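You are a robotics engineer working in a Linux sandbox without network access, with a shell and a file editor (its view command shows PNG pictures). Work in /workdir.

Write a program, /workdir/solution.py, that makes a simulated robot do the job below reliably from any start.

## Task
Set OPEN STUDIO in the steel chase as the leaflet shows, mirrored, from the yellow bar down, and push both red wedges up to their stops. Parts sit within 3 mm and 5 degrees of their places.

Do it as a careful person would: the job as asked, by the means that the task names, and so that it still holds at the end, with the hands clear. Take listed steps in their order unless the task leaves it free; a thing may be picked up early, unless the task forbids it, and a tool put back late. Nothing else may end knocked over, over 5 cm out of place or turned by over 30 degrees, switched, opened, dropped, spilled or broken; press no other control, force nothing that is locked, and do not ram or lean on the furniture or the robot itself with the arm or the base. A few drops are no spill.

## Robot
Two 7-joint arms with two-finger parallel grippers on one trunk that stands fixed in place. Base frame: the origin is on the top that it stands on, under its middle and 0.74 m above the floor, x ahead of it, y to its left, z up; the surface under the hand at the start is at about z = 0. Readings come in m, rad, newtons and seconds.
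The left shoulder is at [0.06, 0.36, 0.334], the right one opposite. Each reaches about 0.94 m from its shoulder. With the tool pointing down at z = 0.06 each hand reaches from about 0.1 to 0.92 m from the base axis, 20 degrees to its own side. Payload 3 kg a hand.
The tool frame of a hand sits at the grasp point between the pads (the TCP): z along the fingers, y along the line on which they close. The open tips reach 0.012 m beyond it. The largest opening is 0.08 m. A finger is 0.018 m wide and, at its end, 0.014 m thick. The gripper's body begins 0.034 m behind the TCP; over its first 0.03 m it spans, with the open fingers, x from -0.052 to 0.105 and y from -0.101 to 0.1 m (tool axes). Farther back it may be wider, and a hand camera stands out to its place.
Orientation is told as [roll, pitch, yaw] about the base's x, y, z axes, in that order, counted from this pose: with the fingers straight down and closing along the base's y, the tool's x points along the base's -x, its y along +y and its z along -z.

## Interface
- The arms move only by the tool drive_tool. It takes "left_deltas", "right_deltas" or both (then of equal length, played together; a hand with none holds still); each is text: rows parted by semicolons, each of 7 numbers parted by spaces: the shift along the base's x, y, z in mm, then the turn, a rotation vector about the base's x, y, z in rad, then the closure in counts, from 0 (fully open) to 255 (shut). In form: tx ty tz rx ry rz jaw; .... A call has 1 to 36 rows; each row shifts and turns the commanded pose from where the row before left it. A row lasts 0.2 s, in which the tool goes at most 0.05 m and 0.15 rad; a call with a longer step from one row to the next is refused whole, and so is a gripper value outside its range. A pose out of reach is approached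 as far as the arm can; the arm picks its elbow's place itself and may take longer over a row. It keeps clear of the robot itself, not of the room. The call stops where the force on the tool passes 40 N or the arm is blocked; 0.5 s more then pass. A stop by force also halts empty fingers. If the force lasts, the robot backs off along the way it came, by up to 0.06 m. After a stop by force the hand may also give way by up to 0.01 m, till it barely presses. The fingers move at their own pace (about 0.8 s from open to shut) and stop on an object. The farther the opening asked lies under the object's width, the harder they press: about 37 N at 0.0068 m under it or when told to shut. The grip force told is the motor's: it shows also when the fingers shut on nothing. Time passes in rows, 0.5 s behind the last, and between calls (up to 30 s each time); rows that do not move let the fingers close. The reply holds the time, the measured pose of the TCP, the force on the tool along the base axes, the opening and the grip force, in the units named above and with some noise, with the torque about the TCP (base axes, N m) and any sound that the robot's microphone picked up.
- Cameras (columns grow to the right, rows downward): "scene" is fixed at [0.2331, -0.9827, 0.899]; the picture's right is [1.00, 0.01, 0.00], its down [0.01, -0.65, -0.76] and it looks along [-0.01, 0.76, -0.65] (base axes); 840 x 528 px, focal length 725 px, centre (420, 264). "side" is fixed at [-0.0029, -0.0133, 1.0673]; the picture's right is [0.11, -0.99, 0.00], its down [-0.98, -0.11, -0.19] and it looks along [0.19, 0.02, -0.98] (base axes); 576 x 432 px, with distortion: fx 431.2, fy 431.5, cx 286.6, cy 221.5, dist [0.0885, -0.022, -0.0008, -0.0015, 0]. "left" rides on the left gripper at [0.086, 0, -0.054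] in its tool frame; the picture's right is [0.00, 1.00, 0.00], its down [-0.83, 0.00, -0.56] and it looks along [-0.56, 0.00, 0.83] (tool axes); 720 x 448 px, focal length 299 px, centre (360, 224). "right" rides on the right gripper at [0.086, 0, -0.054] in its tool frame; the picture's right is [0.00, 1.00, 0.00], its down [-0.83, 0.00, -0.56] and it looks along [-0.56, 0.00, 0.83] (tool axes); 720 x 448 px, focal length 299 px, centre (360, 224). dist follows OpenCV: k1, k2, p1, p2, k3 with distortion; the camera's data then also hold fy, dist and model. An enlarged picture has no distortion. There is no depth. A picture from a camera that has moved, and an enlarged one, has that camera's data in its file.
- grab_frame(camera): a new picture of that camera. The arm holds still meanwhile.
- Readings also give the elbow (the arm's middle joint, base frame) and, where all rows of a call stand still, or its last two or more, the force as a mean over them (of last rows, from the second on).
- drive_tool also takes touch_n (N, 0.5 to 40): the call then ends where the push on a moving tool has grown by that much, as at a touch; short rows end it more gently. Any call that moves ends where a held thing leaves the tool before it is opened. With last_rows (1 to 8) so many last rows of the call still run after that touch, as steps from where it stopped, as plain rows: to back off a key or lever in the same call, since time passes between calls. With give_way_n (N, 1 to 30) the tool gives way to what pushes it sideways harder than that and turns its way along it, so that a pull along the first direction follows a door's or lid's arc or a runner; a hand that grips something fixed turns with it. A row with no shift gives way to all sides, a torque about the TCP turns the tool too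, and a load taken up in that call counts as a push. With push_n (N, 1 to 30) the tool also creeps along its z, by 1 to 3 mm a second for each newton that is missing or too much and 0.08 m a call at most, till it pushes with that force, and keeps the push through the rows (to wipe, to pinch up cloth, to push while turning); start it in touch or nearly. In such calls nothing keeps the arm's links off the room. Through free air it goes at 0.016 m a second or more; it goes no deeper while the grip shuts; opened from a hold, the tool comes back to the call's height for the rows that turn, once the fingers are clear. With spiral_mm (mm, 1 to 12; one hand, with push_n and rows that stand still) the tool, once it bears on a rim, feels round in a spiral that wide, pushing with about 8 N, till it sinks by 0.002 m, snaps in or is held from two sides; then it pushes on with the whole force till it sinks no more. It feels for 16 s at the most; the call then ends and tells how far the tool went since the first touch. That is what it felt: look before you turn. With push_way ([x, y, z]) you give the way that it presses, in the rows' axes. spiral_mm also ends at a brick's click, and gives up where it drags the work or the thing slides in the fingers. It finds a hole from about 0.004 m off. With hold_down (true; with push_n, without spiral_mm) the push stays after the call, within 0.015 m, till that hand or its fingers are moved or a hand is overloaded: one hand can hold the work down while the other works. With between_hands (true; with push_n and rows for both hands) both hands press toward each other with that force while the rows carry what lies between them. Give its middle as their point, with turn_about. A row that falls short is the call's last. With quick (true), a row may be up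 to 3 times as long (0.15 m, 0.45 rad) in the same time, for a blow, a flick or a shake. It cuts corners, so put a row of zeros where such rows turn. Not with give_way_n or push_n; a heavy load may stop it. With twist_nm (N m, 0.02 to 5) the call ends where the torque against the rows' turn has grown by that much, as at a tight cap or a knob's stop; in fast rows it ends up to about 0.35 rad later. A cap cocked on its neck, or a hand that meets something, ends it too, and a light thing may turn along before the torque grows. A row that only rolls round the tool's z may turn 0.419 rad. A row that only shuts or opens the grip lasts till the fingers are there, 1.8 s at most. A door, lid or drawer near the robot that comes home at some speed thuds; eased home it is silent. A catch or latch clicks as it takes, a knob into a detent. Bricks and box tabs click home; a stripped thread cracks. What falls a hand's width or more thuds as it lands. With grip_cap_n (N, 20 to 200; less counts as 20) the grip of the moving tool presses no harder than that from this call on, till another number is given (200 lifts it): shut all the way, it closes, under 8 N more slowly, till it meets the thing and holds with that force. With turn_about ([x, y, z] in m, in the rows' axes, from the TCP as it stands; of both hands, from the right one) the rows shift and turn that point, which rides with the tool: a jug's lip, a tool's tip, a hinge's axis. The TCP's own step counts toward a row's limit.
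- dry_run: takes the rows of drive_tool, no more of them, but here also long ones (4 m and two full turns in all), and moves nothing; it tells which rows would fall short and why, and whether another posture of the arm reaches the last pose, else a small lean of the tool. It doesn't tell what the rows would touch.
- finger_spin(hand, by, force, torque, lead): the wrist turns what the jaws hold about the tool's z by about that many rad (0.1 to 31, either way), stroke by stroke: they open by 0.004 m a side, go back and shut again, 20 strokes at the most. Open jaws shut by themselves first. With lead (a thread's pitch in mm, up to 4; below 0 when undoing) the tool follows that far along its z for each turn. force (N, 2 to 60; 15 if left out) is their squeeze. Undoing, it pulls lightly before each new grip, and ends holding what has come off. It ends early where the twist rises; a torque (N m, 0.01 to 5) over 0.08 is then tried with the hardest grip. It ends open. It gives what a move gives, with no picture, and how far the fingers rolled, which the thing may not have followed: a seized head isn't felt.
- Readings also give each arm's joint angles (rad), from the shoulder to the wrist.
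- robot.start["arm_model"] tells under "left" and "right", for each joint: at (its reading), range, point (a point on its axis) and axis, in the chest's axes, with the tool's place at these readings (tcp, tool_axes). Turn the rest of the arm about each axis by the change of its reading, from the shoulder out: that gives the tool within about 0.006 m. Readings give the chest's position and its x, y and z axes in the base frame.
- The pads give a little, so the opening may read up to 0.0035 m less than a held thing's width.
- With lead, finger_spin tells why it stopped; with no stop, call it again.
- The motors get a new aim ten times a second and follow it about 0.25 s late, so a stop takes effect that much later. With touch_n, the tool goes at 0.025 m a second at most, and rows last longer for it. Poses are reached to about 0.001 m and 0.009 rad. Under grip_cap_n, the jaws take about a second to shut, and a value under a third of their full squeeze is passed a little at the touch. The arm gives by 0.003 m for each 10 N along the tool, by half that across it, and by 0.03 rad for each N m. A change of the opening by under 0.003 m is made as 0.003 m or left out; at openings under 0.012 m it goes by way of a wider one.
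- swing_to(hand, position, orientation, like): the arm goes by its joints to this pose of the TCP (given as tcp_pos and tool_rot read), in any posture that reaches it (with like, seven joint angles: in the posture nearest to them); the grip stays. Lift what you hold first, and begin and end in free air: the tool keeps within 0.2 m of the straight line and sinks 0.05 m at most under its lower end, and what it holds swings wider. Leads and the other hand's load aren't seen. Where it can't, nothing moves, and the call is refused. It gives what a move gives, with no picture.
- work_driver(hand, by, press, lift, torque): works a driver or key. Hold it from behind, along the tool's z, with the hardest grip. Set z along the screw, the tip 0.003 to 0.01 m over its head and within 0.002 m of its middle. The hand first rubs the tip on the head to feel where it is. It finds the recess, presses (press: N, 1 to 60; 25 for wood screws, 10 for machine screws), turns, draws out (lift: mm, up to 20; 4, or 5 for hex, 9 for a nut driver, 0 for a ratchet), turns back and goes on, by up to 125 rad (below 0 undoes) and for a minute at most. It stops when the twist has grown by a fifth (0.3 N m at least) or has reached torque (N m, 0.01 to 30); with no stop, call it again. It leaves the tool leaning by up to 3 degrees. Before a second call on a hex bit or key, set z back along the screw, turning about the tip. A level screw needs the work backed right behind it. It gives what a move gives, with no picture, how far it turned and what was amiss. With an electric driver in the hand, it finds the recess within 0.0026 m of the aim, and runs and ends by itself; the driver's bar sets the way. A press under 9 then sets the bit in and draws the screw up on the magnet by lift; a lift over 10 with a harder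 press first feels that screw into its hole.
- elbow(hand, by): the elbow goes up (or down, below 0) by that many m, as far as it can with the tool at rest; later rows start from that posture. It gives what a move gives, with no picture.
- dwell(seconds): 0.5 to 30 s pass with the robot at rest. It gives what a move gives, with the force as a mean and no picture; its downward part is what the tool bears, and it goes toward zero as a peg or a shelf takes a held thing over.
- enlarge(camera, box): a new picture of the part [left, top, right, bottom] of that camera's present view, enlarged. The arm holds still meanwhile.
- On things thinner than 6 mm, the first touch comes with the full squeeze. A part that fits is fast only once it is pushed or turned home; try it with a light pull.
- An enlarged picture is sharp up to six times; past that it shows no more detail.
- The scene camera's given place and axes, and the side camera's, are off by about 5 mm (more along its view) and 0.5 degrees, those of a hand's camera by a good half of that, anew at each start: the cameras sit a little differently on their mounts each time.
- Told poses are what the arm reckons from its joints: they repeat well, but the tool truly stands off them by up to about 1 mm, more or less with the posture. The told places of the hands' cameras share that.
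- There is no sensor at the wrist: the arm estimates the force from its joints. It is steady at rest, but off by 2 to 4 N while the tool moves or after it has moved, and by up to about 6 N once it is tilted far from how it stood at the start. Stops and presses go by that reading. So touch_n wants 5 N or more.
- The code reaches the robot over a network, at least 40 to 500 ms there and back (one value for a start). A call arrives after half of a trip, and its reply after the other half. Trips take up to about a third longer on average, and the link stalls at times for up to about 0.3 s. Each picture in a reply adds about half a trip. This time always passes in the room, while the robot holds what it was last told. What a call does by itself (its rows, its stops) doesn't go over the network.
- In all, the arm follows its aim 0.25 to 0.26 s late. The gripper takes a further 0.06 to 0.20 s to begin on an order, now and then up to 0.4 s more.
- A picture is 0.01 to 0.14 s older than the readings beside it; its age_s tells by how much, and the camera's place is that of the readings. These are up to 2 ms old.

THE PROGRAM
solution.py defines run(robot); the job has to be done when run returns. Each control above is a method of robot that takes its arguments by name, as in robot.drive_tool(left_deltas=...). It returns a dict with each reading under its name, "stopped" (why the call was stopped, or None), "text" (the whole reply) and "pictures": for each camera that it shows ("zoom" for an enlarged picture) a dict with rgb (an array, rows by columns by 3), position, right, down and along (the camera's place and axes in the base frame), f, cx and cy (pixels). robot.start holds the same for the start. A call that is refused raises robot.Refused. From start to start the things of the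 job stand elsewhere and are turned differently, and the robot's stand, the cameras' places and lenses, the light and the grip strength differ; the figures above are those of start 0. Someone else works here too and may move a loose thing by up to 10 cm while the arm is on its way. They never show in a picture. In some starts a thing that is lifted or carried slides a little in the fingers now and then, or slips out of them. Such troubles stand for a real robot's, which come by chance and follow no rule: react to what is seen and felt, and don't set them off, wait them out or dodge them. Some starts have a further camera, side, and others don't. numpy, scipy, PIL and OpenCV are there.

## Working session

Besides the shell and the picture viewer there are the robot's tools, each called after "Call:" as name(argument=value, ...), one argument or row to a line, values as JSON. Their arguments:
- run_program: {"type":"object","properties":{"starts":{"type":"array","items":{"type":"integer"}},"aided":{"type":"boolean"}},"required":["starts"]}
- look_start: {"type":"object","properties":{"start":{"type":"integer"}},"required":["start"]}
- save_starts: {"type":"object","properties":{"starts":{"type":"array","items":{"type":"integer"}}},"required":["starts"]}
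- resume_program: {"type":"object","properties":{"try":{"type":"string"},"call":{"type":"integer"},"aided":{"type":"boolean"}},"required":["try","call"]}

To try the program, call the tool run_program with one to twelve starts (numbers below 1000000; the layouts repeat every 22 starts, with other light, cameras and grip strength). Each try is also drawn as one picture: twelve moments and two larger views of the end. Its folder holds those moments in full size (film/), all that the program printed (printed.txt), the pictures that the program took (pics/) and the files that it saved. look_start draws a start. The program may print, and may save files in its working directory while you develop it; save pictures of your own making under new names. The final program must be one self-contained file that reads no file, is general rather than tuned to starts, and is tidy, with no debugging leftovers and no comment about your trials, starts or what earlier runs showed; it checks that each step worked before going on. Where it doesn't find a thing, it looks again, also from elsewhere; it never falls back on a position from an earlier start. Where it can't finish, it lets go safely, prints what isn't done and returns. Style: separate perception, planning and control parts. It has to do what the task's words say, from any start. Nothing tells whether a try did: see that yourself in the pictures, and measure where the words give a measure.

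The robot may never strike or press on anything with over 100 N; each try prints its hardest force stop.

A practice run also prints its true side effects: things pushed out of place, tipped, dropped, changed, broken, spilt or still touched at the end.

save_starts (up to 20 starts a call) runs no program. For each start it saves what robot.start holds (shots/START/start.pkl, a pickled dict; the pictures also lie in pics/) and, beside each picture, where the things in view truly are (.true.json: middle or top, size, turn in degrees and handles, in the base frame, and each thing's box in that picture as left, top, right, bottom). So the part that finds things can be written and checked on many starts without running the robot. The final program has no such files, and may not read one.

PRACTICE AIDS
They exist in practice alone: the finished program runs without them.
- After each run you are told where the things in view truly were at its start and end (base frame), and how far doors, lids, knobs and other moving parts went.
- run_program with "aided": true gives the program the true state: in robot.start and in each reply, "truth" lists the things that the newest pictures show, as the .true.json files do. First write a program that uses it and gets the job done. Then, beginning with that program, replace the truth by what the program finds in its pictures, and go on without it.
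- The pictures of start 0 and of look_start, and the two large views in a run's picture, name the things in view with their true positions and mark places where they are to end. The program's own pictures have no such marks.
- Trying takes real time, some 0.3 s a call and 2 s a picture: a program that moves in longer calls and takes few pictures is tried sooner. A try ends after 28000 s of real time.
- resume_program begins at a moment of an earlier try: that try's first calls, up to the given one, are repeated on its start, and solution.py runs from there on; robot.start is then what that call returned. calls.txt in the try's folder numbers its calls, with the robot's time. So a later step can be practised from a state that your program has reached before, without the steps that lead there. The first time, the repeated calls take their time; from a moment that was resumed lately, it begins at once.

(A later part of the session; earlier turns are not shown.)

```bash
cd /workdir && wc -l src/*.py && cat src/g_moves.py
```

```text
   153 src/a_geometry.py
   253 src/b_things.py
   210 src/c1_views.py
   108 src/c2_fixtures.py
   315 src/c3_parts.py
   130 src/c4_bench.py
    62 src/d_kinematics.py
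   188 src/e_body.py
   136 src/f_grasps.py
   267 src/g_moves.py
   118 src/h_control.py
   470 src/i_job.py
  2410 total
# =====================================================================================
# Planning: where the hands stop to pick, lay, hand over, push and look.
# =====================================================================================

PUSH_GAP, PUSH_OVERSHOOT = 3 * MM, 1.0 * MM


@dataclass(eq=False)
class Stop:
    """Where a hand works: its pose there, the way by which it comes and goes, and its posture when it hovers."""
    side: str
    tool: np.ndarray
    way: np.ndarray
    joints: np.ndarray
    cost: float

    @property
    def hover(self):
        return self.tool if self.way is None else retreat(self.tool, self.way)[1]

    @property
    def arm(self):
        return Arm(self.side, self.joints, PARKED)


@dataclass(eq=False)
class Move:
    """A part's way to a slot, to a place on the bench or to a meeting with the other hand."""
    part: Thing
    grasp: np.void
    pick: Stop
    put: Stop
    slot: Slot = None
    relay: "Move" = None
    detour: float = 0

    @property
    def cost(self):
        return self.grasp["cost"] + self.pick.cost + self.put.cost + self.detour + (self.relay.pick.cost if self.relay else 0)


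def cheapest(options):
    return min((option for option in options if option and option.cost < math.inf), key=lambda option: option.cost, default=None)


class Planner:
    """Plans for the bench as it is known now.  Failures are stops at which the arm didn't get through."""

    def __init__(self, bench, joints, failures):
        self.bench, self.failures = bench, failures
        self.arms = {side: Arm(side, joints[side], PARKED) for side in SIDES}

    def stop(self, side, tool, way, obstacles, arm=None):
        stop = Stop(side, tool, way, None, 0)
        stop.cost, stop.joints = (arm or self.arms[side]).visit([tool] if way is None else [stop.hover, tool], obstacles)
        stop.cost += 0.3 * (abs(self.arms[other(side)].joints - PARKED).max() > 0.2)
        stop.cost += 3 * sum(failure.side == side and np.less(apart(failure.tool, tool), (25 * MM, 18 * DEG)).all()
                             for failure in self.failures)
        return stop

    def picks(self, part, grasp, obstacles):
        """The stops at which either hand can take a part with a grasp."""
        stops = [self.stop(side, part.pose @ grasp["aim"], grasp["way"], obstacles) for side in SIDES]
        return [stop for stop in stops if stop.cost < math.inf]

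    # Into the chase

    def slot_places(self, slot, obstacles):
        """A part's path into its slot, begun well inside the gap that there is; None if it doesn't fit."""
        chase, shifts = self.bench.chase.pose, np.arange(-6, 6.01, 0.1) * MM
        entry, *others = [chase @ place for place in slot.path]
        for axis in (chase[:3, 1], chase[:3, 0]) if slot.kind in (STICK, WEDGE) else (chase[:3, 0], chase[:3, 1]):
            trials = shifted(np.tile(entry, (len(shifts), 1, 1)), shifts[:, None] * axis + 2 * MM * Z)
            free = shifts[obstacles.part_room(slot.kind, trials) > -0.6 * MM]
            if not len(free):
                return None
            margin = min(2.5 * MM, np.ptp(free) / 2)
            entry = shifted(entry, np.clip(0, free[0] + margin, free[-1] - margin) * axis)
        return [entry, *others]

    def setting(self, part, slot, most_tilt):
        """The best move of a part straight into its slot."""
        obstacles, moves = self.bench.obstacles(part), []
        places = self.slot_places(slot, obstacles)
        for symmetry in part.kind.symmetries if places else ():
            grasps = all_grasps(part.kind)
            grasps = grasps[tilt(part.pose @ grasps["hold"]) < 72 * DEG]
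            grasps = settable(grasps, [place @ symmetry for place in places], obstacles, most_tilt)
            for grasp in best_of_each_turn(pickable(grasps, part, obstacles))[:8]:
                for pick in self.picks(part, grasp, obstacles):
                    put = self.stop(pick.side, places[0] @ symmetry @ grasp["hold"], Z, obstacles, pick.arm)
                    moves.append(Move(part, grasp, pick, put, slot))
        return cheapest(moves)

    # Onto the bench

    def remoteness(self, places, near):
        """A cost for laying a part far from where it is now, or from the chase."""
        return sum(weight * np.linalg.norm(places[:, :2, 3] - point[:2], axis=1) for weight, point in ((0.7, near), (2, self.bench.chase.middle)))

    def open_places(self, kind, resting, near, obstacles, terrain):
        """A resting pose at all turns and spots where the part lies flat, free and handy; the nearest first."""
        spots = Plan((0.22, self.bench.slab.middle[1] - 0.46), (0.51, self.bench.slab.middle[1] + 0.47), 20 * MM).points(0)
        spots = shifted(np.tile(np.eye(4), (spots.size // 3, 1, 1)), spots.reshape(-1, 3))
        spots = spots[obstacles.room(carried(spots, [0.19 * Z]), 0.14) > 0]
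        spots = spots[np.argsort(self.remoteness(spots, near))]
        reach = abs(apply(resting, kind.corners)[:, :2] @ rot(Z, heading(resting[:3, np.argmax(kind.size)]))[:2, :2]).max(0) + 27 * MM
        halo = lattice(-reach[0] / MM, reach[0] / MM, -reach[1] / MM, reach[1] / MM, 0, 0, 9)
        for angle in np.arange(12) * 30 * DEG:
            heights = terrain.under(carried(spots @ turn(Z, angle + heading(resting[:3, np.argmax(kind.size)])), halo))
            flat = (np.ptp(heights, axis=1) < MM) & (heights[:, 0] < SLAB_TOP + MM)
            yield shifted(spots[flat] @ turn(Z, angle) @ resting, heights[flat, :1] * Z)

    def laying(self, arm, kind, grasp, resting, near, part=None):
        """The best stop at which an arm lays a part down in a resting pose, but not just as it lay before."""
        obstacles, terrain, stops = self.bench.obstacles(part), Terrain(self.bench.things(part)), []
        for places in self.open_places(kind, resting, near, obstacles, terrain):
            places = places[np.unique(np.geomspace(1, len(places), 8).astype(int)) - 1] if len(places) else places
            ways, rooms = ways_out(obstacles, kind, places, grasp["hold"], np.full(len(places), grasp["width"] + RELEASE_SLACK))
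            costs = 1.5 * crowding(rooms, 5 * MM) + self.remoteness(places, near) - 0.3
            costs += [3 * bool(part and np.less(apart(place, part.pose), (30 * MM, 25 * DEG)).all()) for place in places]
            for index in [index for index in np.argsort(costs) if rooms[index] > 1.5 * MM][:2]:
                stops.append(self.stop(arm.side, places[index] @ grasp["hold"], ways[index], obstacles, arm))
                stops[-1].cost += costs[index]
        return cheapest(stops)

    def laying_load(self, side, load, width, near):
        """The best stop at which a hand lays down what it holds, face up if that can be done."""
        grasps = np.zeros(1, GRASP)
        grasps["hold"], grasps["width"] = inverse(load.pose), width
        for face in sorted(steady_faces(load.kind), key=lambda face: flips_needed(load.kind, face)):
            for grasp, resting in restings(load.kind, grasps, [face]):
                if stop := self.laying(self.arms[side], load.kind, grasp, resting, near):
                    return stop
        return None

    def relaying(self, part, grasps, faces, detour=0):
        """The best move of a part to an open place, where it then lies on one of some faces."""
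        obstacles = self.bench.obstacles(part)
        starts = [(grasp, resting, pick) for grasp, resting in restings(part.kind, pickable(grasps, part, obstacles), faces)[:24]
                  for pick in self.picks(part, grasp, obstacles)]
        starts.sort(key=lambda start: start[0]["cost"] + start[2].cost)
        return cheapest(Move(part, grasp, pick, put, detour=detour) for grasp, resting, pick in starts[:4]
                        if (put := self.laying(pick.arm, part.kind, grasp, resting, part.middle, part)))

    # From hand to hand

    def handover(self, part):
        """The best move of a long part by way of the other hand, which takes it by its far end and another face."""
        obstacles, grasps = self.bench.obstacles(part), all_grasps(part.kind)
        ends = grasps["hold"][:, 0, 3] * np.sign(grasps["hold"][:, 0, 0])
        grasps = grasps[(ends > 50 * MM) & (ends < 70 * MM)]
        takes = best_of_each_turn(grasps[(grasps["hold"][:, 2, 2] < -0.999) & (grasps["hold"][:, 2, 3] > 5 * MM)])
        moves = []
        for grasp in best_of_each_turn(pickable(grasps, part, obstacles))[:6]:
            for pick, take in itertools.product(self.picks(part, grasp, obstacles), takes):
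                if grasp["hold"][0, 3] * take["hold"][0, 3] < 0:
                    moves += [self.meeting(part, grasp, pick, take, obstacles)]
        return cheapest(moves)

    def meeting(self, part, grasp, pick, take, obstacles):
        """A move to where both hands hold a long part, each leaning to its own side."""
        upward = unit(-grasp["hold"][:3, 2] - take["hold"][:3, 2]) * (0, 1, 1)
        moves = []
        for angle, x in itertools.product(np.arange(12) * 30 * DEG, (0.3, 0.38)):
            place = pose([x, 0, 0.2], rot(Z, angle) @ np.array([X, np.cross(unit(upward), X), unit(upward)]))
            put = self.stop(pick.side, place @ grasp["hold"], None, obstacles, pick.arm)
            if put.cost < math.inf:
                taker, tool = Arm(other(pick.side), PARKED, put.joints), place @ take["hold"]
                relay = Move(part, take, self.stop(taker.side, tool, -tool[:3, 2], obstacles, taker), None)
                moves.append(Move(part, grasp, pick, put, relay=relay))
        return cheapest(moves)

    def fetching(self, part, slot, detours):
        """The next move that brings a part nearer to lying in its slot.

        A move that only shifts the part is a detour; these grow dearer with the number made before.
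        """
        kind, grasps, flips = part.kind, all_grasps(part.kind), flips_needed(part.kind, part.pose)
        better = [face for face in steady_faces(kind) if flips_needed(kind, face) < flips]
        same, detour = [levelled(pose(rotation=part.pose[:3, :3]))], 1 + 2.5 * detours
        plans = (lambda: slot and not flips and self.setting(part, slot, 22 * DEG),
                 lambda: flips and self.relaying(part, grasps, better),
                 lambda: flips and kind.size.max() > 0.14 and self.handover(part),
                 lambda: not flips and self.relaying(part, grasps, same, detour),
                 lambda: slot and self.setting(part, slot, 45 * DEG),
                 lambda: flips and self.relaying(part, grasps, same, detour),
                 lambda: self.relaying(part, np.concatenate([skewed(grasps, part, angle * DEG) for angle in (-24, -12, 12, 24)]), same, detour))
        moves = []
        for plan in plans:
            moves.append(plan() or None)
            if moves[-1] and moves[-1].cost < 4.5:
                return moves[-1]
        return cheapest(moves)

    # Dragging, pushing and looking

    def freeing_shifts(self, part, obstacles):
        """The shifts over level ground after which a part is easiest to grip, the best first."""
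        grasps, options = all_grasps(part.kind), []
        grasps = grasps[tilt(part.pose @ grasps["hold"]) < 35 * DEG][::3]
        for angle, length in itertools.product(np.arange(12) * 30 * DEG, (25 * MM, 50 * MM, 75 * MM)):
            shift = length * rot(Z, angle) @ X
            way = shifted(np.tile(part.pose, (8, 1, 1)), np.linspace(shift / 4, shift, 8) + 3 * MM * Z)
            if obstacles.part_room(part.kind, way).min() > MM:
                tools = shifted(part.pose @ grasps["hold"], shift)
                room = np.minimum(obstacles.hand_room(tools, grasps["width"] + PICK_SLACK), ROBOT_GUARD.hand_room(tools, WIDE_OPEN))
                options.append(((room > 3 * MM).sum() * (1 - 3 * length), shift))
        return [shift for merit, shift in sorted(options, key=lambda option: -option[0]) if merit > 0]

    def drag(self, part):
        """The stop at which shut fingers bear on top of a part, and the shift by which they drag it free."""
        obstacles, top, tools = self.bench.obstacles(part), np.append(part.middle[:2], part.corners[:, 2].max()), []
        for pitch, yaw in itertools.product((0, 15, -15, 30, -30, 45, -45), range(0, 360, 30)):
            rotation = rot(Z, yaw * DEG) @ rot(Y, pitch * DEG) @ DOWN
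            tools.append(pose(top - rotation @ (-9 * MM * np.sign(pitch), 0, FINGER_TIP), rotation))
        tools = np.array(tools)
        for shift in self.freeing_shifts(part, obstacles)[:6]:
            stages = [shifted(tools, share * shift + rise * Z) for share in (0, 0.5, 1) for rise in (0, HOVER)]
            room = np.min([near.hand_room(stage, opening) for stage in stages for near, opening in ((obstacles, 0), (ROBOT_GUARD, WIDE_OPEN))], 0)
            stops = [self.stop(side, tool, Z, obstacles) for tool in tools[room > -0.5 * MM][:12] for side in SIDES]
            if stop := cheapest(replace(stop, cost=stop.cost + 2 * tilt(stop.tool)) for stop in stops):
                return stop, shift
        return None

    def push(self, part, slot, axis):
        """The stop from which shut fingers push a part home along an axis of the chase, and the stroke from there."""
        way, goal = self.bench.chase.pose[:3, axis], self.bench.home(part, slot)
        obstacles, aside, options = self.bench.obstacles(part), np.cross(Z, way), []
        floor, top = (function(apply(part.pose, part.kind.body.corners)[:, 2]) for function in (min, max))
        heights = [floor + height for height in (3 * MM, WALL_HEIGHT + 2 * MM) if floor + height < top - 3.5 * MM]
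        for quarter in range(4):
            depth, breadth = ((9 * MM, FINGER_THICKNESS), (FINGER_THICKNESS, 9 * MM))[quarter % 2]
            trials = []
            for height, offset in itertools.product(heights, np.linspace(-0.4, 0.4, 9) * np.ptp(part.corners @ aside)):
                line = part.middle @ aside + offset
                rears = [(points @ way)[abs(points @ aside - frame[:3, 3] @ aside - offset) < breadth].min()
                         for frame in (part.pose, goal) for points in [apply(frame, part.kind.frame_points)]]
                start = pose(line * aside + (rears[0] - depth - PUSH_GAP) * way + (height + FINGER_TIP) * Z,
                             rot(Z, heading(way) + quarter * math.pi / 2) @ DOWN)
                stroke = (rears[1] - rears[0] + PUSH_GAP + PUSH_OVERSHOOT) * way
                room = obstacles.hand_room(np.array([shifted(start, shift) for shift in (HOVER * Z, 0, stroke / 2, stroke - 2.5 * MM * way)]), 0).min()
                trials.append((2 * crowding(room, 3 * MM) + 40 * abs(offset) + 25 * (height - floor), room, start, stroke))
            for cost, _, start, stroke in sorted((trial for trial in trials if trial[1] > MM), key=lambda trial: trial[0])[:1]:
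                for side in SIDES:
                    options.append((self.stop(side, start, Z, obstacles), stroke))
                    options[-1][0].cost += cost
        best = cheapest(stop for stop, _ in options)
        return next((option for option in options if option[0] is best), None)

    def outlook(self, target, azimuth, zenith, distance):
        """The best stop from which a camera looks at a point from about some direction."""
        obstacles, options = self.bench.obstacles(), []
        screens = [Thing(ROBOT_FEET), Thing(MAST), *self.bench.leaflets]
        for swerve, steeper, roll in itertools.product((0, -20, 20, -40, 40, -60, 60), (0, 14), (0, -45, 45, -90, 90)):
            rotation = rot(Z, azimuth + swerve * DEG) @ rot(Y, zenith - steeper * DEG) @ rot(Z, roll * DEG + math.pi / 2) @ np.diag([1, -1, -1])
            eye = target - distance * rotation[:, 2]
            tool = pose(eye, rotation) @ inverse(CAMERA_MOUNT)
            if not hidden(target[None], eye, screens):
                options.append((2 * (swerve * DEG) ** 2 + 3 * steeper * DEG + tilt(tool) ** 2, tool))
        costs, tools = map(np.array, zip(*options)) if options else (np.zeros(0), np.zeros((0, 4, 4)))
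        clear = (obstacles.hand_room(tools, WIDE_OPEN) > 15 * MM) & (ROBOT_GUARD.hand_room(tools, WIDE_OPEN) > 5 * MM)
        stops = []
        for index, side in itertools.product([index for index in np.argsort(costs) if clear[index]][:20], SIDES):
            stops.append(self.stop(side, tools[index], None, obstacles))
            stops[-1].cost += costs[index]
        return cheapest(stops)
```

```bash
cd /workdir && cat src/f_grasps.py && cat dev/t_plan0.py
```

```text
# =====================================================================================
# Planning: grasps, and where a part can be taken with them.
# =====================================================================================

GRASP = np.dtype([("hold", float, (4, 4)), ("aim", float, (4, 4)), ("width", float), ("cost", float), ("turn", int),
                  ("way", float, 3), ("room", float), ("slack", float)])
PAD = np.array([(x, 0, z) for x in np.linspace(-8, 8, 7) for z in np.linspace(-5.5, 11, 7)]) * MM
PAD_MIDDLE = PAD.mean(0)
PICK_SLACK, RELEASE_SLACK, HOVER, SIDESTEP = 6 * MM, 5 * MM, 65 * MM, 35 * MM


@functools.cache
def all_grasps(kind):
    """The ways to hold a part: the tool's pose in the part's frame (hold) and the width between the pads."""
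    groups = []
    for (block, axis), sign, angle in itertools.product(kind.pinches, (1, -1), np.arange(0, 360, 10) * DEG):
        low, high, closing = block.corners.min(0), block.corners.max(0), sign * np.eye(3)[axis]
        spans = [[(low[i] + high[i]) / 2] if i == axis else np.linspace(low[i] - 3.5 * MM, high[i] + 3.5 * MM, 9) for i in range(3)]
        middles = np.array(list(itertools.product(*spans)))
        along = rot(closing, angle) @ np.eye(3)[axis - 1]
        rotation = np.column_stack([np.cross(closing, along), closing, along])
        group = np.zeros(len(middles), GRASP)
        group["hold"] = group["aim"] = stacked(middles - rotation @ PAD_MIDDLE, rotation)
        pads = carried(group["hold"], PAD)
        overlap = ((pads > low) & (pads < high)).all(2).mean(1)
        group["width"], group["turn"], group["slack"] = high[axis] - low[axis], len(groups), PICK_SLACK
        group["cost"] = 0.2 / np.maximum(overlap, 0.01) + np.linalg.norm(middles, axis=1) / (50 * MM)
        groups.append(group[overlap > 0.17])
    return np.concatenate(groups)


def tilt(tools):
    """The angle by which the fingers point away from straight down."""
    return np.arccos(np.clip(-tools[..., 2, 2], -1, 1))


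def best_of_each_turn(grasps):
    grasps = grasps[np.argsort(grasps["cost"])]
    return grasps[np.sort(np.unique(grasps["turn"], return_index=True)[1])]


def crowding(room, wanted):
    """A cost for having less room than is wanted, which soars when there is next to none."""
    return np.maximum(0, 1 - room / wanted) + np.maximum(0, 3 - room / (0.5 * MM))


def retreat(frames, way):
    """The two waypoints by which a hand or a part leaves a spot: first along a way, then straight up."""
    step = SIDESTEP * way
    return shifted(frames, step), shifted(frames, step + (HOVER - step[..., 2:]) * Z)


def ways_out(obstacles, kind, places, holds, openings):
    """For parts held at some places: the best direction in which to come and go, and the room on that way."""
    tools = places @ holds
    closing, places = tools[:, :3, 1], np.broadcast_to(places, tools.shape)
    best_way, best_room = np.zeros((len(tools), 3)), np.full(len(tools), -1.0)
    for way in (unit(Z - closing[:, 2:] * closing), -tools[:, :3, 2]):
        room, hover = np.where((best_room < 5 * MM) & ((way * best_way).sum(1) < 0.995), 1.0, -1.0), retreat(tools, way)[1]
        for back in (0, 8 * MM, 20 * MM, SIDESTEP, None):
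            clear = room > 0
            stage = hover[clear] if back is None else shifted(tools[clear], back * way[clear])
            rooms = [room[clear], obstacles.hand_room(stage, WIDE_OPEN if back is None else openings[clear]),
                     ROBOT_GUARD.hand_room(stage, WIDE_OPEN) + 3 * MM]
            if back:
                rooms.append(obstacles.part_room(kind, shifted(places[clear], back * way[clear])) + 2 * MM)
            room[clear] = np.minimum.reduce(rooms)
        better = room > best_room
        best_way[better], best_room[better] = way[better], room[better]
    return best_way, best_room


def skewed(grasps, thing, angle):
    """Grasps that come at a part askew; the closing fingers turn it straight."""
    grasps, swing = grasps.copy(), rot(thing.pose[2, :3], angle)
    pads = carried(grasps["hold"], PAD_MIDDLE[None])[:, 0]
    grasps["aim"] = shifted(pose(rotation=swing) @ grasps["hold"], pads - pads @ swing.T)
    grasps["slack"] += 34 * MM * abs(math.sin(angle))
    grasps["cost"] += 4 * abs(angle)
    return grasps[grasps["width"] + grasps["slack"] < WIDE_OPEN]


def pickable(grasps, thing, obstacles):
    """Those of some grasps with which a part can be picked up where it lies."""
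    tools = thing.pose @ grasps["aim"]
    grasps = grasps[(tilt(tools) < 72 * DEG) & (abs(tools[:, 2, 1]) < 0.6)]
    grasps = grasps[obstacles.hand_room(thing.pose @ grasps["aim"], grasps["width"] + grasps["slack"]) > MM]
    grasps = grasps[Obstacles([Thing(thing.kind)]).hand_room(grasps["aim"], grasps["width"] + grasps["slack"]) > MM]
    grasps["way"], grasps["room"] = ways_out(obstacles, thing.kind, thing.pose, grasps["aim"], grasps["width"] + grasps["slack"])
    grasps["cost"] += 1.5 * crowding(grasps["room"], 5 * MM) + 0.3 * tilt(thing.pose @ grasps["aim"]) ** 2
    return grasps[grasps["room"] > MM]


def settable(grasps, places, obstacles, most_tilt):
    """Those of some grasps that leave the fingers room when the part is set down at some places."""
    grasps = grasps[tilt(places[0] @ grasps["hold"]) < most_tilt]
    room = np.full(len(grasps), 1.0)
    for place in places:
        clear = grasps[room > 0]
        room[room > 0] = np.minimum(room[room > 0], obstacles.hand_room(place @ clear["hold"], clear["width"] + RELEASE_SLACK))
    grasps["cost"] += 2 * crowding(room, 3 * MM) + 3 * tilt(places[0] @ grasps["hold"])
    return grasps[room > 0.5 * MM]


def flips_needed(kind, frame):
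    """How many quarter turns part a pose from lying face up."""
    return round(1 - max((levelled(frame) @ symmetry)[2, 2] for symmetry in kind.symmetries))


def steady_faces(kind):
    """The poses in which a part stands firmly."""
    return [pose(rotation=face) for face in FACES if abs(face[2]) @ kind.size < 2.3 * (abs(face[:2]) @ kind.size).min()]


GROUND = Obstacles([Thing(TABLE)])


def restings(kind, grasps, faces):
    """For the best grasps with which a part can be laid on one of some faces: the grasp and the pose.

    The part may be let go leaning a little, or a hair above the ground, to settle on the face by itself.
    """
    options = []
    for face, slant in itertools.product(faces, np.array([0, -7, 7, -14, 14]) * DEG):
        found = grasps[(abs((face @ grasps["hold"])[:, 2, 1]) < 0.3) & (tilt(face @ grasps["hold"]) < 85 * DEG)]
        if len(found):
            spins = Rotation.from_rotvec((face @ found["hold"])[:, :3, 1] * slant).as_matrix()
            places = stacked(np.zeros((len(found), 3)), spins) @ face
            places = shifted(places, -carried(places, kind.corners)[..., 2].min(1)[:, None] * Z)
            room = GROUND.hand_room(places @ found["hold"], found["width"] + RELEASE_SLACK)
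            lift = np.maximum(0, 2 * MM - room)
            found["cost"] += 1.5 * crowding(room, 5 * MM) + 0.3 * tilt(places @ found["hold"]) ** 2 + 3 * abs(slant) + 0.7 * lift / MM
            options += zip(found[lift < 5 * MM], shifted(places, lift[:, None] * Z)[lift < 5 * MM])
    options.sort(key=lambda option: -option[0]["cost"])
    return sorted({grasp["turn"]: (grasp, place) for grasp, place in options}.values(), key=lambda option: option[0]["cost"])
import sys; sys.path.insert(0,'/workdir/dev')
from data import *
KINDS={k.name:k for k in ALL_KINDS}
def world(n):
    F=pickle.load(open(f'/workdir/dev/found{n}.pkl','rb')); b=Bench.__new__(Bench)
    b.chase,b.slab,b.leaflets=Thing(CHASE,F['chase']),Thing(SLAB,F['slab']),[Thing(LEAFLET,l) for l in F['leaflets']]
    b.parts=[Thing(KINDS[k],p) for k,p in F['parts']]
    for t in truth(n):
        f=min(b.parts,key=lambda f:math.dist(f.middle,t['centre'])); k=kind_of(t['name'])
        if f.kind is not k: f.kind=k; f.pose=Terrain([b.slab]).lower(k,f.pose[None])[0]
    return b
def play(n,verbose=False):
    b=world(n); joints={s:PARKED.copy() for s in SIDES}; out=[]; slots=forme(); T0=time.time(); worst=0
    def go(stop,load=None,without=None,other_joints=PARKED):
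        if other_joints is PARKED and abs(joints[other(stop.side)]-PARKED).max()>0.2:
            r=Arm(other(stop.side),joints[other(stop.side)],joints[stop.side]).route(PARKED,b.obstacles(),WIDE_OPEN,None)
            if r is None: out.append('NOPARK')
            joints[other(stop.side)]=PARKED.copy()
        r=Arm(stop.side,joints[stop.side],other_joints).route(stop.joints,b.obstacles(without),0.05 if load else WIDE_OPEN,load)
        joints[stop.side]=stop.joints
        return '!NOROUTE' if r is None else '' if len(r)==1 else f'v{len(r)-1}'
    for slot in slots:
        detours=0
        for k in range(6):
            P=Planner(b,joints,[]); t0=time.time()
            cands=[p for p in b.parts if p.kind is slot.kind and not b.in_chase(p)]
            m=cheapest(P.fetching(p,slot,detours) for p in sorted(cands,key=lambda p:flips_needed(p.kind,p.pose))[:1])
            if not m and cands and (d:=P.drag(cands[0])):
                out.append(f'DRAG{d[0].side[0]}{d[0].cost:.1f}t{tilt(d[0].tool)/DEG:.0f}{(d[1]*1000).round()}'+go(d[0])); cands[0].pose=shifted(cands[0].pose,d[1]); continue
            if not m: out.append(f'{slot.kind.name[:3]}:!NONE'); b.parts.remove(cands[0]) if cands else 0; b.parts.append(Thing(slot.kind,b.chase.pose@slot.home)); break
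            dt=time.time()-t0; worst=max(worst,dt); load=Thing(m.part.kind,inverse(m.grasp['hold'])); detours+=bool(m.detour)
            r=go(m.pick)+go(m.put,load,m.part)
            tag=f"{slot.kind.name[:3]}:{'set' if m.slot else 'rel' if m.relay else 'det' if m.detour else 'lay'}{m.pick.side[0]}{m.cost:.1f}t{tilt(m.pick.tool)/DEG:.0f}/{tilt(m.put.tool)/DEG:.0f}{r}"
            if verbose: print(tag,f'{dt:.1f}s',(m.grasp['hold'][:3,3]*1000).round(1),m.grasp['width'],m.pick.joints,m.put.joints)
            if not m.slot or m.cost>3.5 or '!' in r: out.append(tag)
            m.part.pose=m.put.tool@load.pose
            if m.relay:
                load=Thing(m.part.kind,inverse(m.relay.grasp['hold'])); out.append(go(m.relay.pick,other_joints=m.put.joints,without=m.part))
                b.parts.remove(m.part); st=Planner(b,joints,[]).laying_load(m.relay.pick.side,load,m.relay.grasp['width'],m.part.middle); b.parts.append(m.part)
                out.append(go(st,load,m.part)); m.part.pose=st.tool@load.pose
            if m.slot:
                if len(slot.path)>1: m.part.pose=aligned(slot.kind,b.chase.pose@slot.path[-1],m.part.pose)
                off=b.offset(m.part,slot); ax=np.argmin(off[:2])
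                if off[ax]<-0.001:
                    t0=time.time(); p=Planner(b,joints,[]).push(m.part,slot,ax)
                    if not p: out.append(f'{slot.kind.name[:3]}:!NOPUSH')
                    else:
                        r=go(p[0]); l=inverse(m.part.pose)@p[0].tool
                        if verbose: print('   push',f'{time.time()-t0:.1f}s',p[0].side,round(p[0].cost,1),(l[:3,3]*1000).round(1),l[:3,1].round(0),r)
                        if '!' in r: out.append('push'+r)
                m.part.pose=b.chase.pose@slot.home
                break
            m.part.pose=Terrain([b.slab]).lower(m.part.kind,levelled(m.part.pose)[None])[0]
    return f'{n} {time.time()-T0:.0f}s/{worst:.0f} '+' '.join(out)
if __name__=='__main__':
    ns=[int(a) for a in sys.argv[1:]] or range(22)
    if len(ns)==1: print(play(ns[0],True))
    else:
        import multiprocessing as mp
        with mp.Pool(2) as p:
            for r in p.imap(play,ns): print(r,flush=True)
```

```bash
cd /workdir && cat src/b_things.py
```

```text
# =====================================================================================
# The things of the job.  In each thing's own frame, as it lies in the finished forme,
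# x points to the right, y to the yellow head bar and z up.
# =====================================================================================

SLAB_TOP, CHASE_FLOOR = 12 * MM, 16 * MM
CHASE_WIDTH, CHASE_LENGTH, WALL_HEIGHT, WALL_THICKNESS = 159.2 * MM, 152.2 * MM, 14 * MM, 12 * MM
SORT_WIDTHS = dict(O=31, P=26, E=24, N=32, S=28, T=27, U=29, D=30, I=12, H=31, L=23)
STROKE = 6.7
ANY_EDGE, DARK_INSIDE = 0, 1


def arc(x, y, radius, start, end):
    angles = np.radians(np.linspace(start, end, 7))
    return list(zip(x + radius * np.cos(angles), y + radius * np.sin(angles)))


def glyph_strokes(letter):
    """The middle lines of a mirrored letter, in millimetres."""
    a, b = (SORT_WIDTHS[letter] - 3 - STROKE) / 2, 24 - STROKE / 2
    stem, other_stem = [(a, -24), (a, 24)], [(-a, -24), (-a, 24)]
    top, foot = [(-20, b), (20, b)], [(-20, -b), (20, -b)]
    return {
        "O": [arc(0, b - a, a, 0, 180) + arc(0, a - b, a, 180, 360) + [(a, b - a)]],
        "P": [stem, [(a, b)] + arc(6 - a, b - 6, 6, 90, 180) + arc(6 - a, 4, 6, 180, 270) + [(a, -2)]],
        "E": [stem, top, foot, [(a, 0), (-7.5, 0)]],
        "N": [stem, other_stem, [(-a - 1.5, -27), (a + 1.5, 27)]],
        "S": [arc(0, b - a, a, 180, 0) + [(5.6, 3), (-5.6, -3)] + arc(0, a - b, a, 180, 360)],
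        "T": [top, [(0, -24), (0, 24)]],
        "U": [[(-a, 24)] + arc(0, a - b, a, 180, 360) + [(a, 24)]],
        "D": [stem, [(a, b)] + arc(12 - a, b - 12, 12, 90, 180) + arc(12 - a, 12 - b, 12, 180, 270) + [(a, -b)]],
        "I": [[(0, -24), (0, 24)]],
        "H": [stem, other_stem, [(-a, 0), (a, 0)]],
        "L": [stem, foot],
    }[letter]


def glyph_outlines(letter):
    """The borders of the raised face of a sort, with the face to their left."""
    scale, half = 10, np.array([SORT_WIDTHS[letter] / 2 - 1.5, 24])
    face = np.zeros((2 * half[::-1] * scale).astype(int), np.uint8)
    for line in glyph_strokes(letter):
        line = (np.array(line, float) + half) * scale - 0.5
        for start, end in zip(line, line[1:]):
            aside = unit(end - start)[::-1] * (1, -1) * (STROKE * scale - 1) / 2
            cv2.fillConvexPoly(face, np.int32(np.round([start + aside, end + aside, end - aside, start - aside])), 1)
        for joint in np.int32(np.round(line[1:-1])):
            cv2.circle(face, tuple(joint), int(STROKE * scale / 2), 1, -1)
    borders, _ = cv2.findContours(face, cv2.RETR_LIST, cv2.CHAIN_APPROX_NONE)
    return [((cv2.approxPolyDP(border, 2.5, True)[::-1, 0] + 0.5) / scale - half) * MM
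            for border in borders if cv2.contourArea(border) > scale ** 2]


def covered(outlines, points, margin=0.0):
    """Which points (x, y) lie in the area that the outlines enclose, or within a margin of it."""
    depths = np.array([[cv2.pointPolygonTest(np.float32(outline / MM), tuple(point / MM), True)
                        for point in points] for outline in outlines]).reshape(len(outlines), len(points))
    return ((depths > 0).sum(0) % 2 == 1) | (abs(depths) < margin / MM).any(0)


class Edges:
    """Points along edges, each with its direction, the normals of its two faces and its look."""

    def __init__(self, edges, pitch=3 * MM):
        rows = []
        for start, end, first, second, look in edges:
            count = max(1, round(math.dist(start, end) / pitch))
            for share in (np.arange(count) + 0.5) / count:
                rows.append([*(start + share * (end - start)), *unit(end - start), *first, *second, look])
        rows = np.array(rows)
        self.points, self.ways, self.first, self.second = (rows[:, i:i + 3] for i in range(0, 12, 3))
        self.looks = rows[:, 12]


def plain(edges):
    return [(*edge, ANY_EDGE) for edge in edges]


class Kind:
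    """The shape and colour of a part, about the middle of the box that bounds it.

    Its pinches are the blocks within it that can be gripped, each with the axis to close along.
    """

    def __init__(self, name, colour, outline, height, pieces=(), letter=False, half_turns=(), pinches=()):
        self.name, self.colour = name, colour
        outline = np.array(outline, float) * MM
        self.size = np.append(np.ptp(outline, axis=0), height * MM)
        low, high = -self.size[2] / 2, self.size[2] / 2
        self.solids = [Prism(np.array(piece) * MM, low, high) for piece in pieces] or [Prism(outline, low, high)]
        self.glyph = glyph_outlines(name) if letter else []
        self.body = Prism(outline, low, high - 2.5 * MM * letter)
        self.corners = Prism(outline, low, high).corners
        self.pinches = pinches or [pinch for pinch in ((self.body, 0), (self.body, 1), (self.solids[0], 2))
                                   if self.size[pinch[1]] < 60 * MM]
        self.self_screens = self.solids if pieces else [self.body] * letter
        self.symmetries = [np.eye(4)] + [turn(axis, math.pi) for axis in half_turns]
        edges = plain(self.body.edges())
        for border in self.glyph:
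            edges += [(*edge, DARK_INSIDE) for edge in Prism(border, self.body.high, high).edges()
                      if edge[0][2] == edge[1][2]]
        self.edges = Edges(edges)
        self.frame_points = np.vstack([self.corners, Edges(plain(Prism(outline, low, high).edges()), 7 * MM).points])
        self.skin, self.skin_normals, self.skin_areas, self.skin_inked = self.sample_skin(3.4 * MM)
        self.skin_faces = np.float32(self.skin_normals @ self.body.normals.T > 0.999)

    def sample_skin(self, pitch):
        """Points spread over all faces: their places, normals, areas and whether they are inked."""
        def steps(length):
            count = max(2, round(length / pitch))
            return (np.arange(count) + 0.5) / count

        body, rows = self.body, []
        plan = (np.array(list(itertools.product(steps(self.size[0]), steps(self.size[1])))) - 0.5) * self.size[:2]
        cell = self.size[0] * self.size[1] / len(plan)
        plan = plan[covered([body.outline], plan)]
        for point, inked in zip(plan, covered(self.glyph, plan)):
            rows += [[*point, self.size[2] / 2 if inked else body.high, *Z, cell, inked], [*point, body.low, *-Z, cell, 0]]
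        for start, end, normal in zip(body.foot, np.roll(body.foot, -1, 0), body.sides):
            length, height = math.dist(start, end), body.high - body.low
            shares = list(itertools.product(steps(length), steps(height)))
            for along, up in shares:
                rows.append([*(start + along * (end - start) + up * height * Z), *normal, length * height / len(shares), 0])
            if self.glyph:
                rim = start + steps(length)[:, None] * (end - start) + (height + 1.25 * MM) * Z - 2 * MM * normal
                for point in rim[covered(self.glyph, rim[:, :2], 2 * MM)]:
                    rows.append([*point, *normal, length * 2.5 * MM / len(rim), 1])
        rows = np.array(rows)
        return rows[:, :3], rows[:, 3:6], rows[:, 6], rows[:, 7] > 0


def centred(width, length):
    return rectangle(-width / 2, width / 2, -length / 2, length / 2)


SORTS = {letter: Kind(letter, "boxwood", centred(width, 50), 23, letter=True, half_turns=[Z] * (letter in "ONSIH"))
         for letter, width in SORT_WIDTHS.items()}
SPACER = Kind("spacing block", "pale", centred(22, 50), 17, half_turns=[X, Y, Z])
REGLET = Kind("reglet", "pale", centred(157, 10), 16, half_turns=[X, Y, Z])
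WEDGE = Kind("wedge", "red", [(-18, -14), (18, -14), (18, 9.5), (-18, 14)], 22,
             pinches=[(box(-18, 18, -14, 9.5, -11, 11), 0), (box(-12, 12, -14, 12, -11, 11), 1),
                      (box(-18, 18, -14, 9.5, -11, 11), 2)])
STICK = Kind("foot stick", "brown",
             [(-78.5, 13.5), (-78.5, 3.5), (-14.5, -4.5), (-14.5, -13.5), (0, -13.5), (0, 3.5), (64, -4.5),
              (64, -13.5), (78.5, -13.5), (78.5, 13.5)], 14,
             pieces=[[(-78.5, 3.5), (-14.5, -4.5), (-14.5, 13.5), (-78.5, 13.5)], rectangle(-14.5, 0, -13.5, 13.5),
                     [(0, 3.5), (64, -4.5), (64, 13.5), (0, 13.5)], rectangle(64, 78.5, -13.5, 13.5)],
             pinches=[(box(-14.5, 0, -13.5, -4.5, -7, 7), 0), (box(-14.5, 0, -13, -4, -7, 7), 0), (box(-14.5, 0, -13.5, 13.5, -7, 7), 1),
                      (box(64, 78.5, -13.5, 13.5, -7, 7), 1), (box(-65, -35, 0, 13.5, -7, 7), 1),
                      (box(20, 45, -0.5, 13.5, -7, 7), 1), (box(-60, 60, 0, 13.5, -7, 7), 2)])


class Fixture:
    """Something that is seen and kept clear of, but never picked up."""

    def __init__(self, name, solids, edges=(), pitch=5 * MM):
        self.name, self.edges = name, Edges(plain(edges), pitch) if edges else None
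        self.solids = self.self_screens = solids


def chase_shape():
    """The chase, about the middle of its floor."""
    x, y, wall = CHASE_WIDTH / 2, CHASE_LENGTH / 2, WALL_THICKNESS
    bars = [(-x - wall, -x, -y - wall, y + wall), (x, x + wall, -y - wall, y + wall),
            (-x, x, -y - wall, -y), (-x, x, y, y + wall)]
    outside = Prism(centred(2 * (x + wall), 2 * (y + wall)), SLAB_TOP - CHASE_FLOOR, WALL_HEIGHT)
    inside = list(Prism(centred(2 * x, 2 * y), 0, WALL_HEIGHT).edges())
    label = Prism(rectangle(-30, 30, -3.75, 3.75) * MM + (0, y + wall / 2), 0, WALL_HEIGHT)
    edges = list(outside.edges()) + [(start, end, Z, Z) for start, end, *_ in list(label.edges())[::3]]
    edges += [(start, end, Z, -side) for start, end, _, side in inside[::3]]
    solids = [Prism(rectangle(*bar), outside.low, WALL_HEIGHT) for bar in bars] + [Prism(outside.outline, outside.low, 0)]
    return Fixture("chase", solids, edges)


def pads_shape():
    """The edges of the wide open pads that a hand's camera sees, in the tool's frame."""
    edges = [((-7.75, 41, -6), (-7.75, 46.5, -6)), ((9.75, 49.15, -4), (9.75, 49.15, 10.5)), ((-6.75, 48.15, -6), (8.75, 48.15, -6))]
    return Fixture("pads", [], [(*(np.array(edge) * (1, sign, 1) * MM), Z, Z) for edge in edges for sign in (1, -1)], 0.05 * MM)


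CHASE, PADS = chase_shape(), pads_shape()
SLAB_BOX = box(-360, 360, -140, 140, -12, 0)
SLAB = Fixture("slab", [SLAB_BOX], list(SLAB_BOX.edges()))
LEAFLET = Fixture("leaflet", [Prism([(0, 0), (0.25, 0), (0.15, 0.26)], -0.212, 0.212)])
FINGER_SHAPE = Fixture("finger", [box(0, 16, -8, 13, -10, 10),
                                  Prism(np.array([(0, -36), (29, -36), (29, -21), (16, -6), (0, -6)]) * MM, -12 * MM, 12 * MM)])
TABLE = Fixture("table", [box(-500, 1200, -1200, 1200, -100, 0)])
ROBOT_FEET = Fixture("robot", [Prism(circle(0.06, y, 0.078), 0, 0.3) for y in (-0.36, 0.36)])
MAST = Fixture("mast", [Prism(circle(0, 0, 0.052), 0, 0.085), box(-125, 75, -31, 31, 80, 120), Prism(circle(0, 0, 0.025), 0, 1.1)])
KEEP_CLEAR = Fixture("robot", [Prism(circle(0.067, y, 0.0965), 0.028, 0.19) for y in (-0.354, 0.354)])


@dataclass(eq=False)
class Thing:
    """Something at a pose.  Doubts are the kinds that a sort may be while it hasn't been read for sure."""
    kind: object
    pose: np.ndarray = field(default_factory=lambda: np.eye(4))
    doubts: tuple = ()
    inspected: bool = False
    clarity: float = 0

    @property
    def middle(self):
        return self.pose[:3, 3]

    @property
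    def corners(self):
        return apply(self.pose, self.kind.corners)


@dataclass(eq=False)
class Slot:
    """A part's place in the chase (home) and the path of poses along which the hand sets it in.

    A part that is packed has to lie against its neighbour on the right, to leave room for the next.
    """
    kind: Kind
    home: np.ndarray
    path: list
    packed: bool


FINGER_ROOM, ELBOW_ROOM, OVER_WALL = 21 * MM, 2.5 * MM, WALL_HEIGHT + 3 * MM
WEDGE_RUN, STICK_STOPS = 22 * MM, (64 * MM, -14.5 * MM)


def forme():
    """The slots in the order of the leaflet.  Type reads mirrored, so each line starts on the right.

    The last part of a line is slid against its neighbour while it is still above the wall, and then lowered.
    """
    slots, right, head = [], CHASE_WIDTH / 2, CHASE_LENGTH / 2
    short, left, nudge = -FINGER_ROOM * Y, -ELBOW_ROOM * X, 0.6 * MM * X

    def add(kind, x, y, *shifts, packed=False):
        home = pose([x, y, kind.size[2] / 2])
        slots.append(Slot(kind, home, [shifted(home, shift) for shift in shifts], packed))

    for line in ([SPACER, *map(SORTS.get, "OPEN"), SPACER], [REGLET], [*map(SORTS.get, "STUDIO")]):
        edge, y = right, head - line[0].size[1] / 2
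        for kind in line[:-1]:
            add(kind, edge - kind.size[0] / 2, y, short + left, short + nudge, packed=True)
            edge -= kind.size[0]
        if len(line) > 1:
            add(line[-1], edge - line[-1].size[0] / 2, y, short + left + OVER_WALL * Z, short + nudge + OVER_WALL * Z, short - nudge)
        else:
            add(line[-1], 0, y, short)
        head -= line[0].size[1]
    stick = right - STICK.size[0] / 2
    add(STICK, stick, head - STICK.size[1] / 2, -stick * X - ELBOW_ROOM * Y, 0.6 * MM * Y)
    for stop in STICK_STOPS:
        add(WEDGE, stick + stop - WEDGE.size[0] / 2, (WEDGE.size[1] - CHASE_LENGTH + MM) / 2, -WEDGE_RUN * X)
    return slots
```

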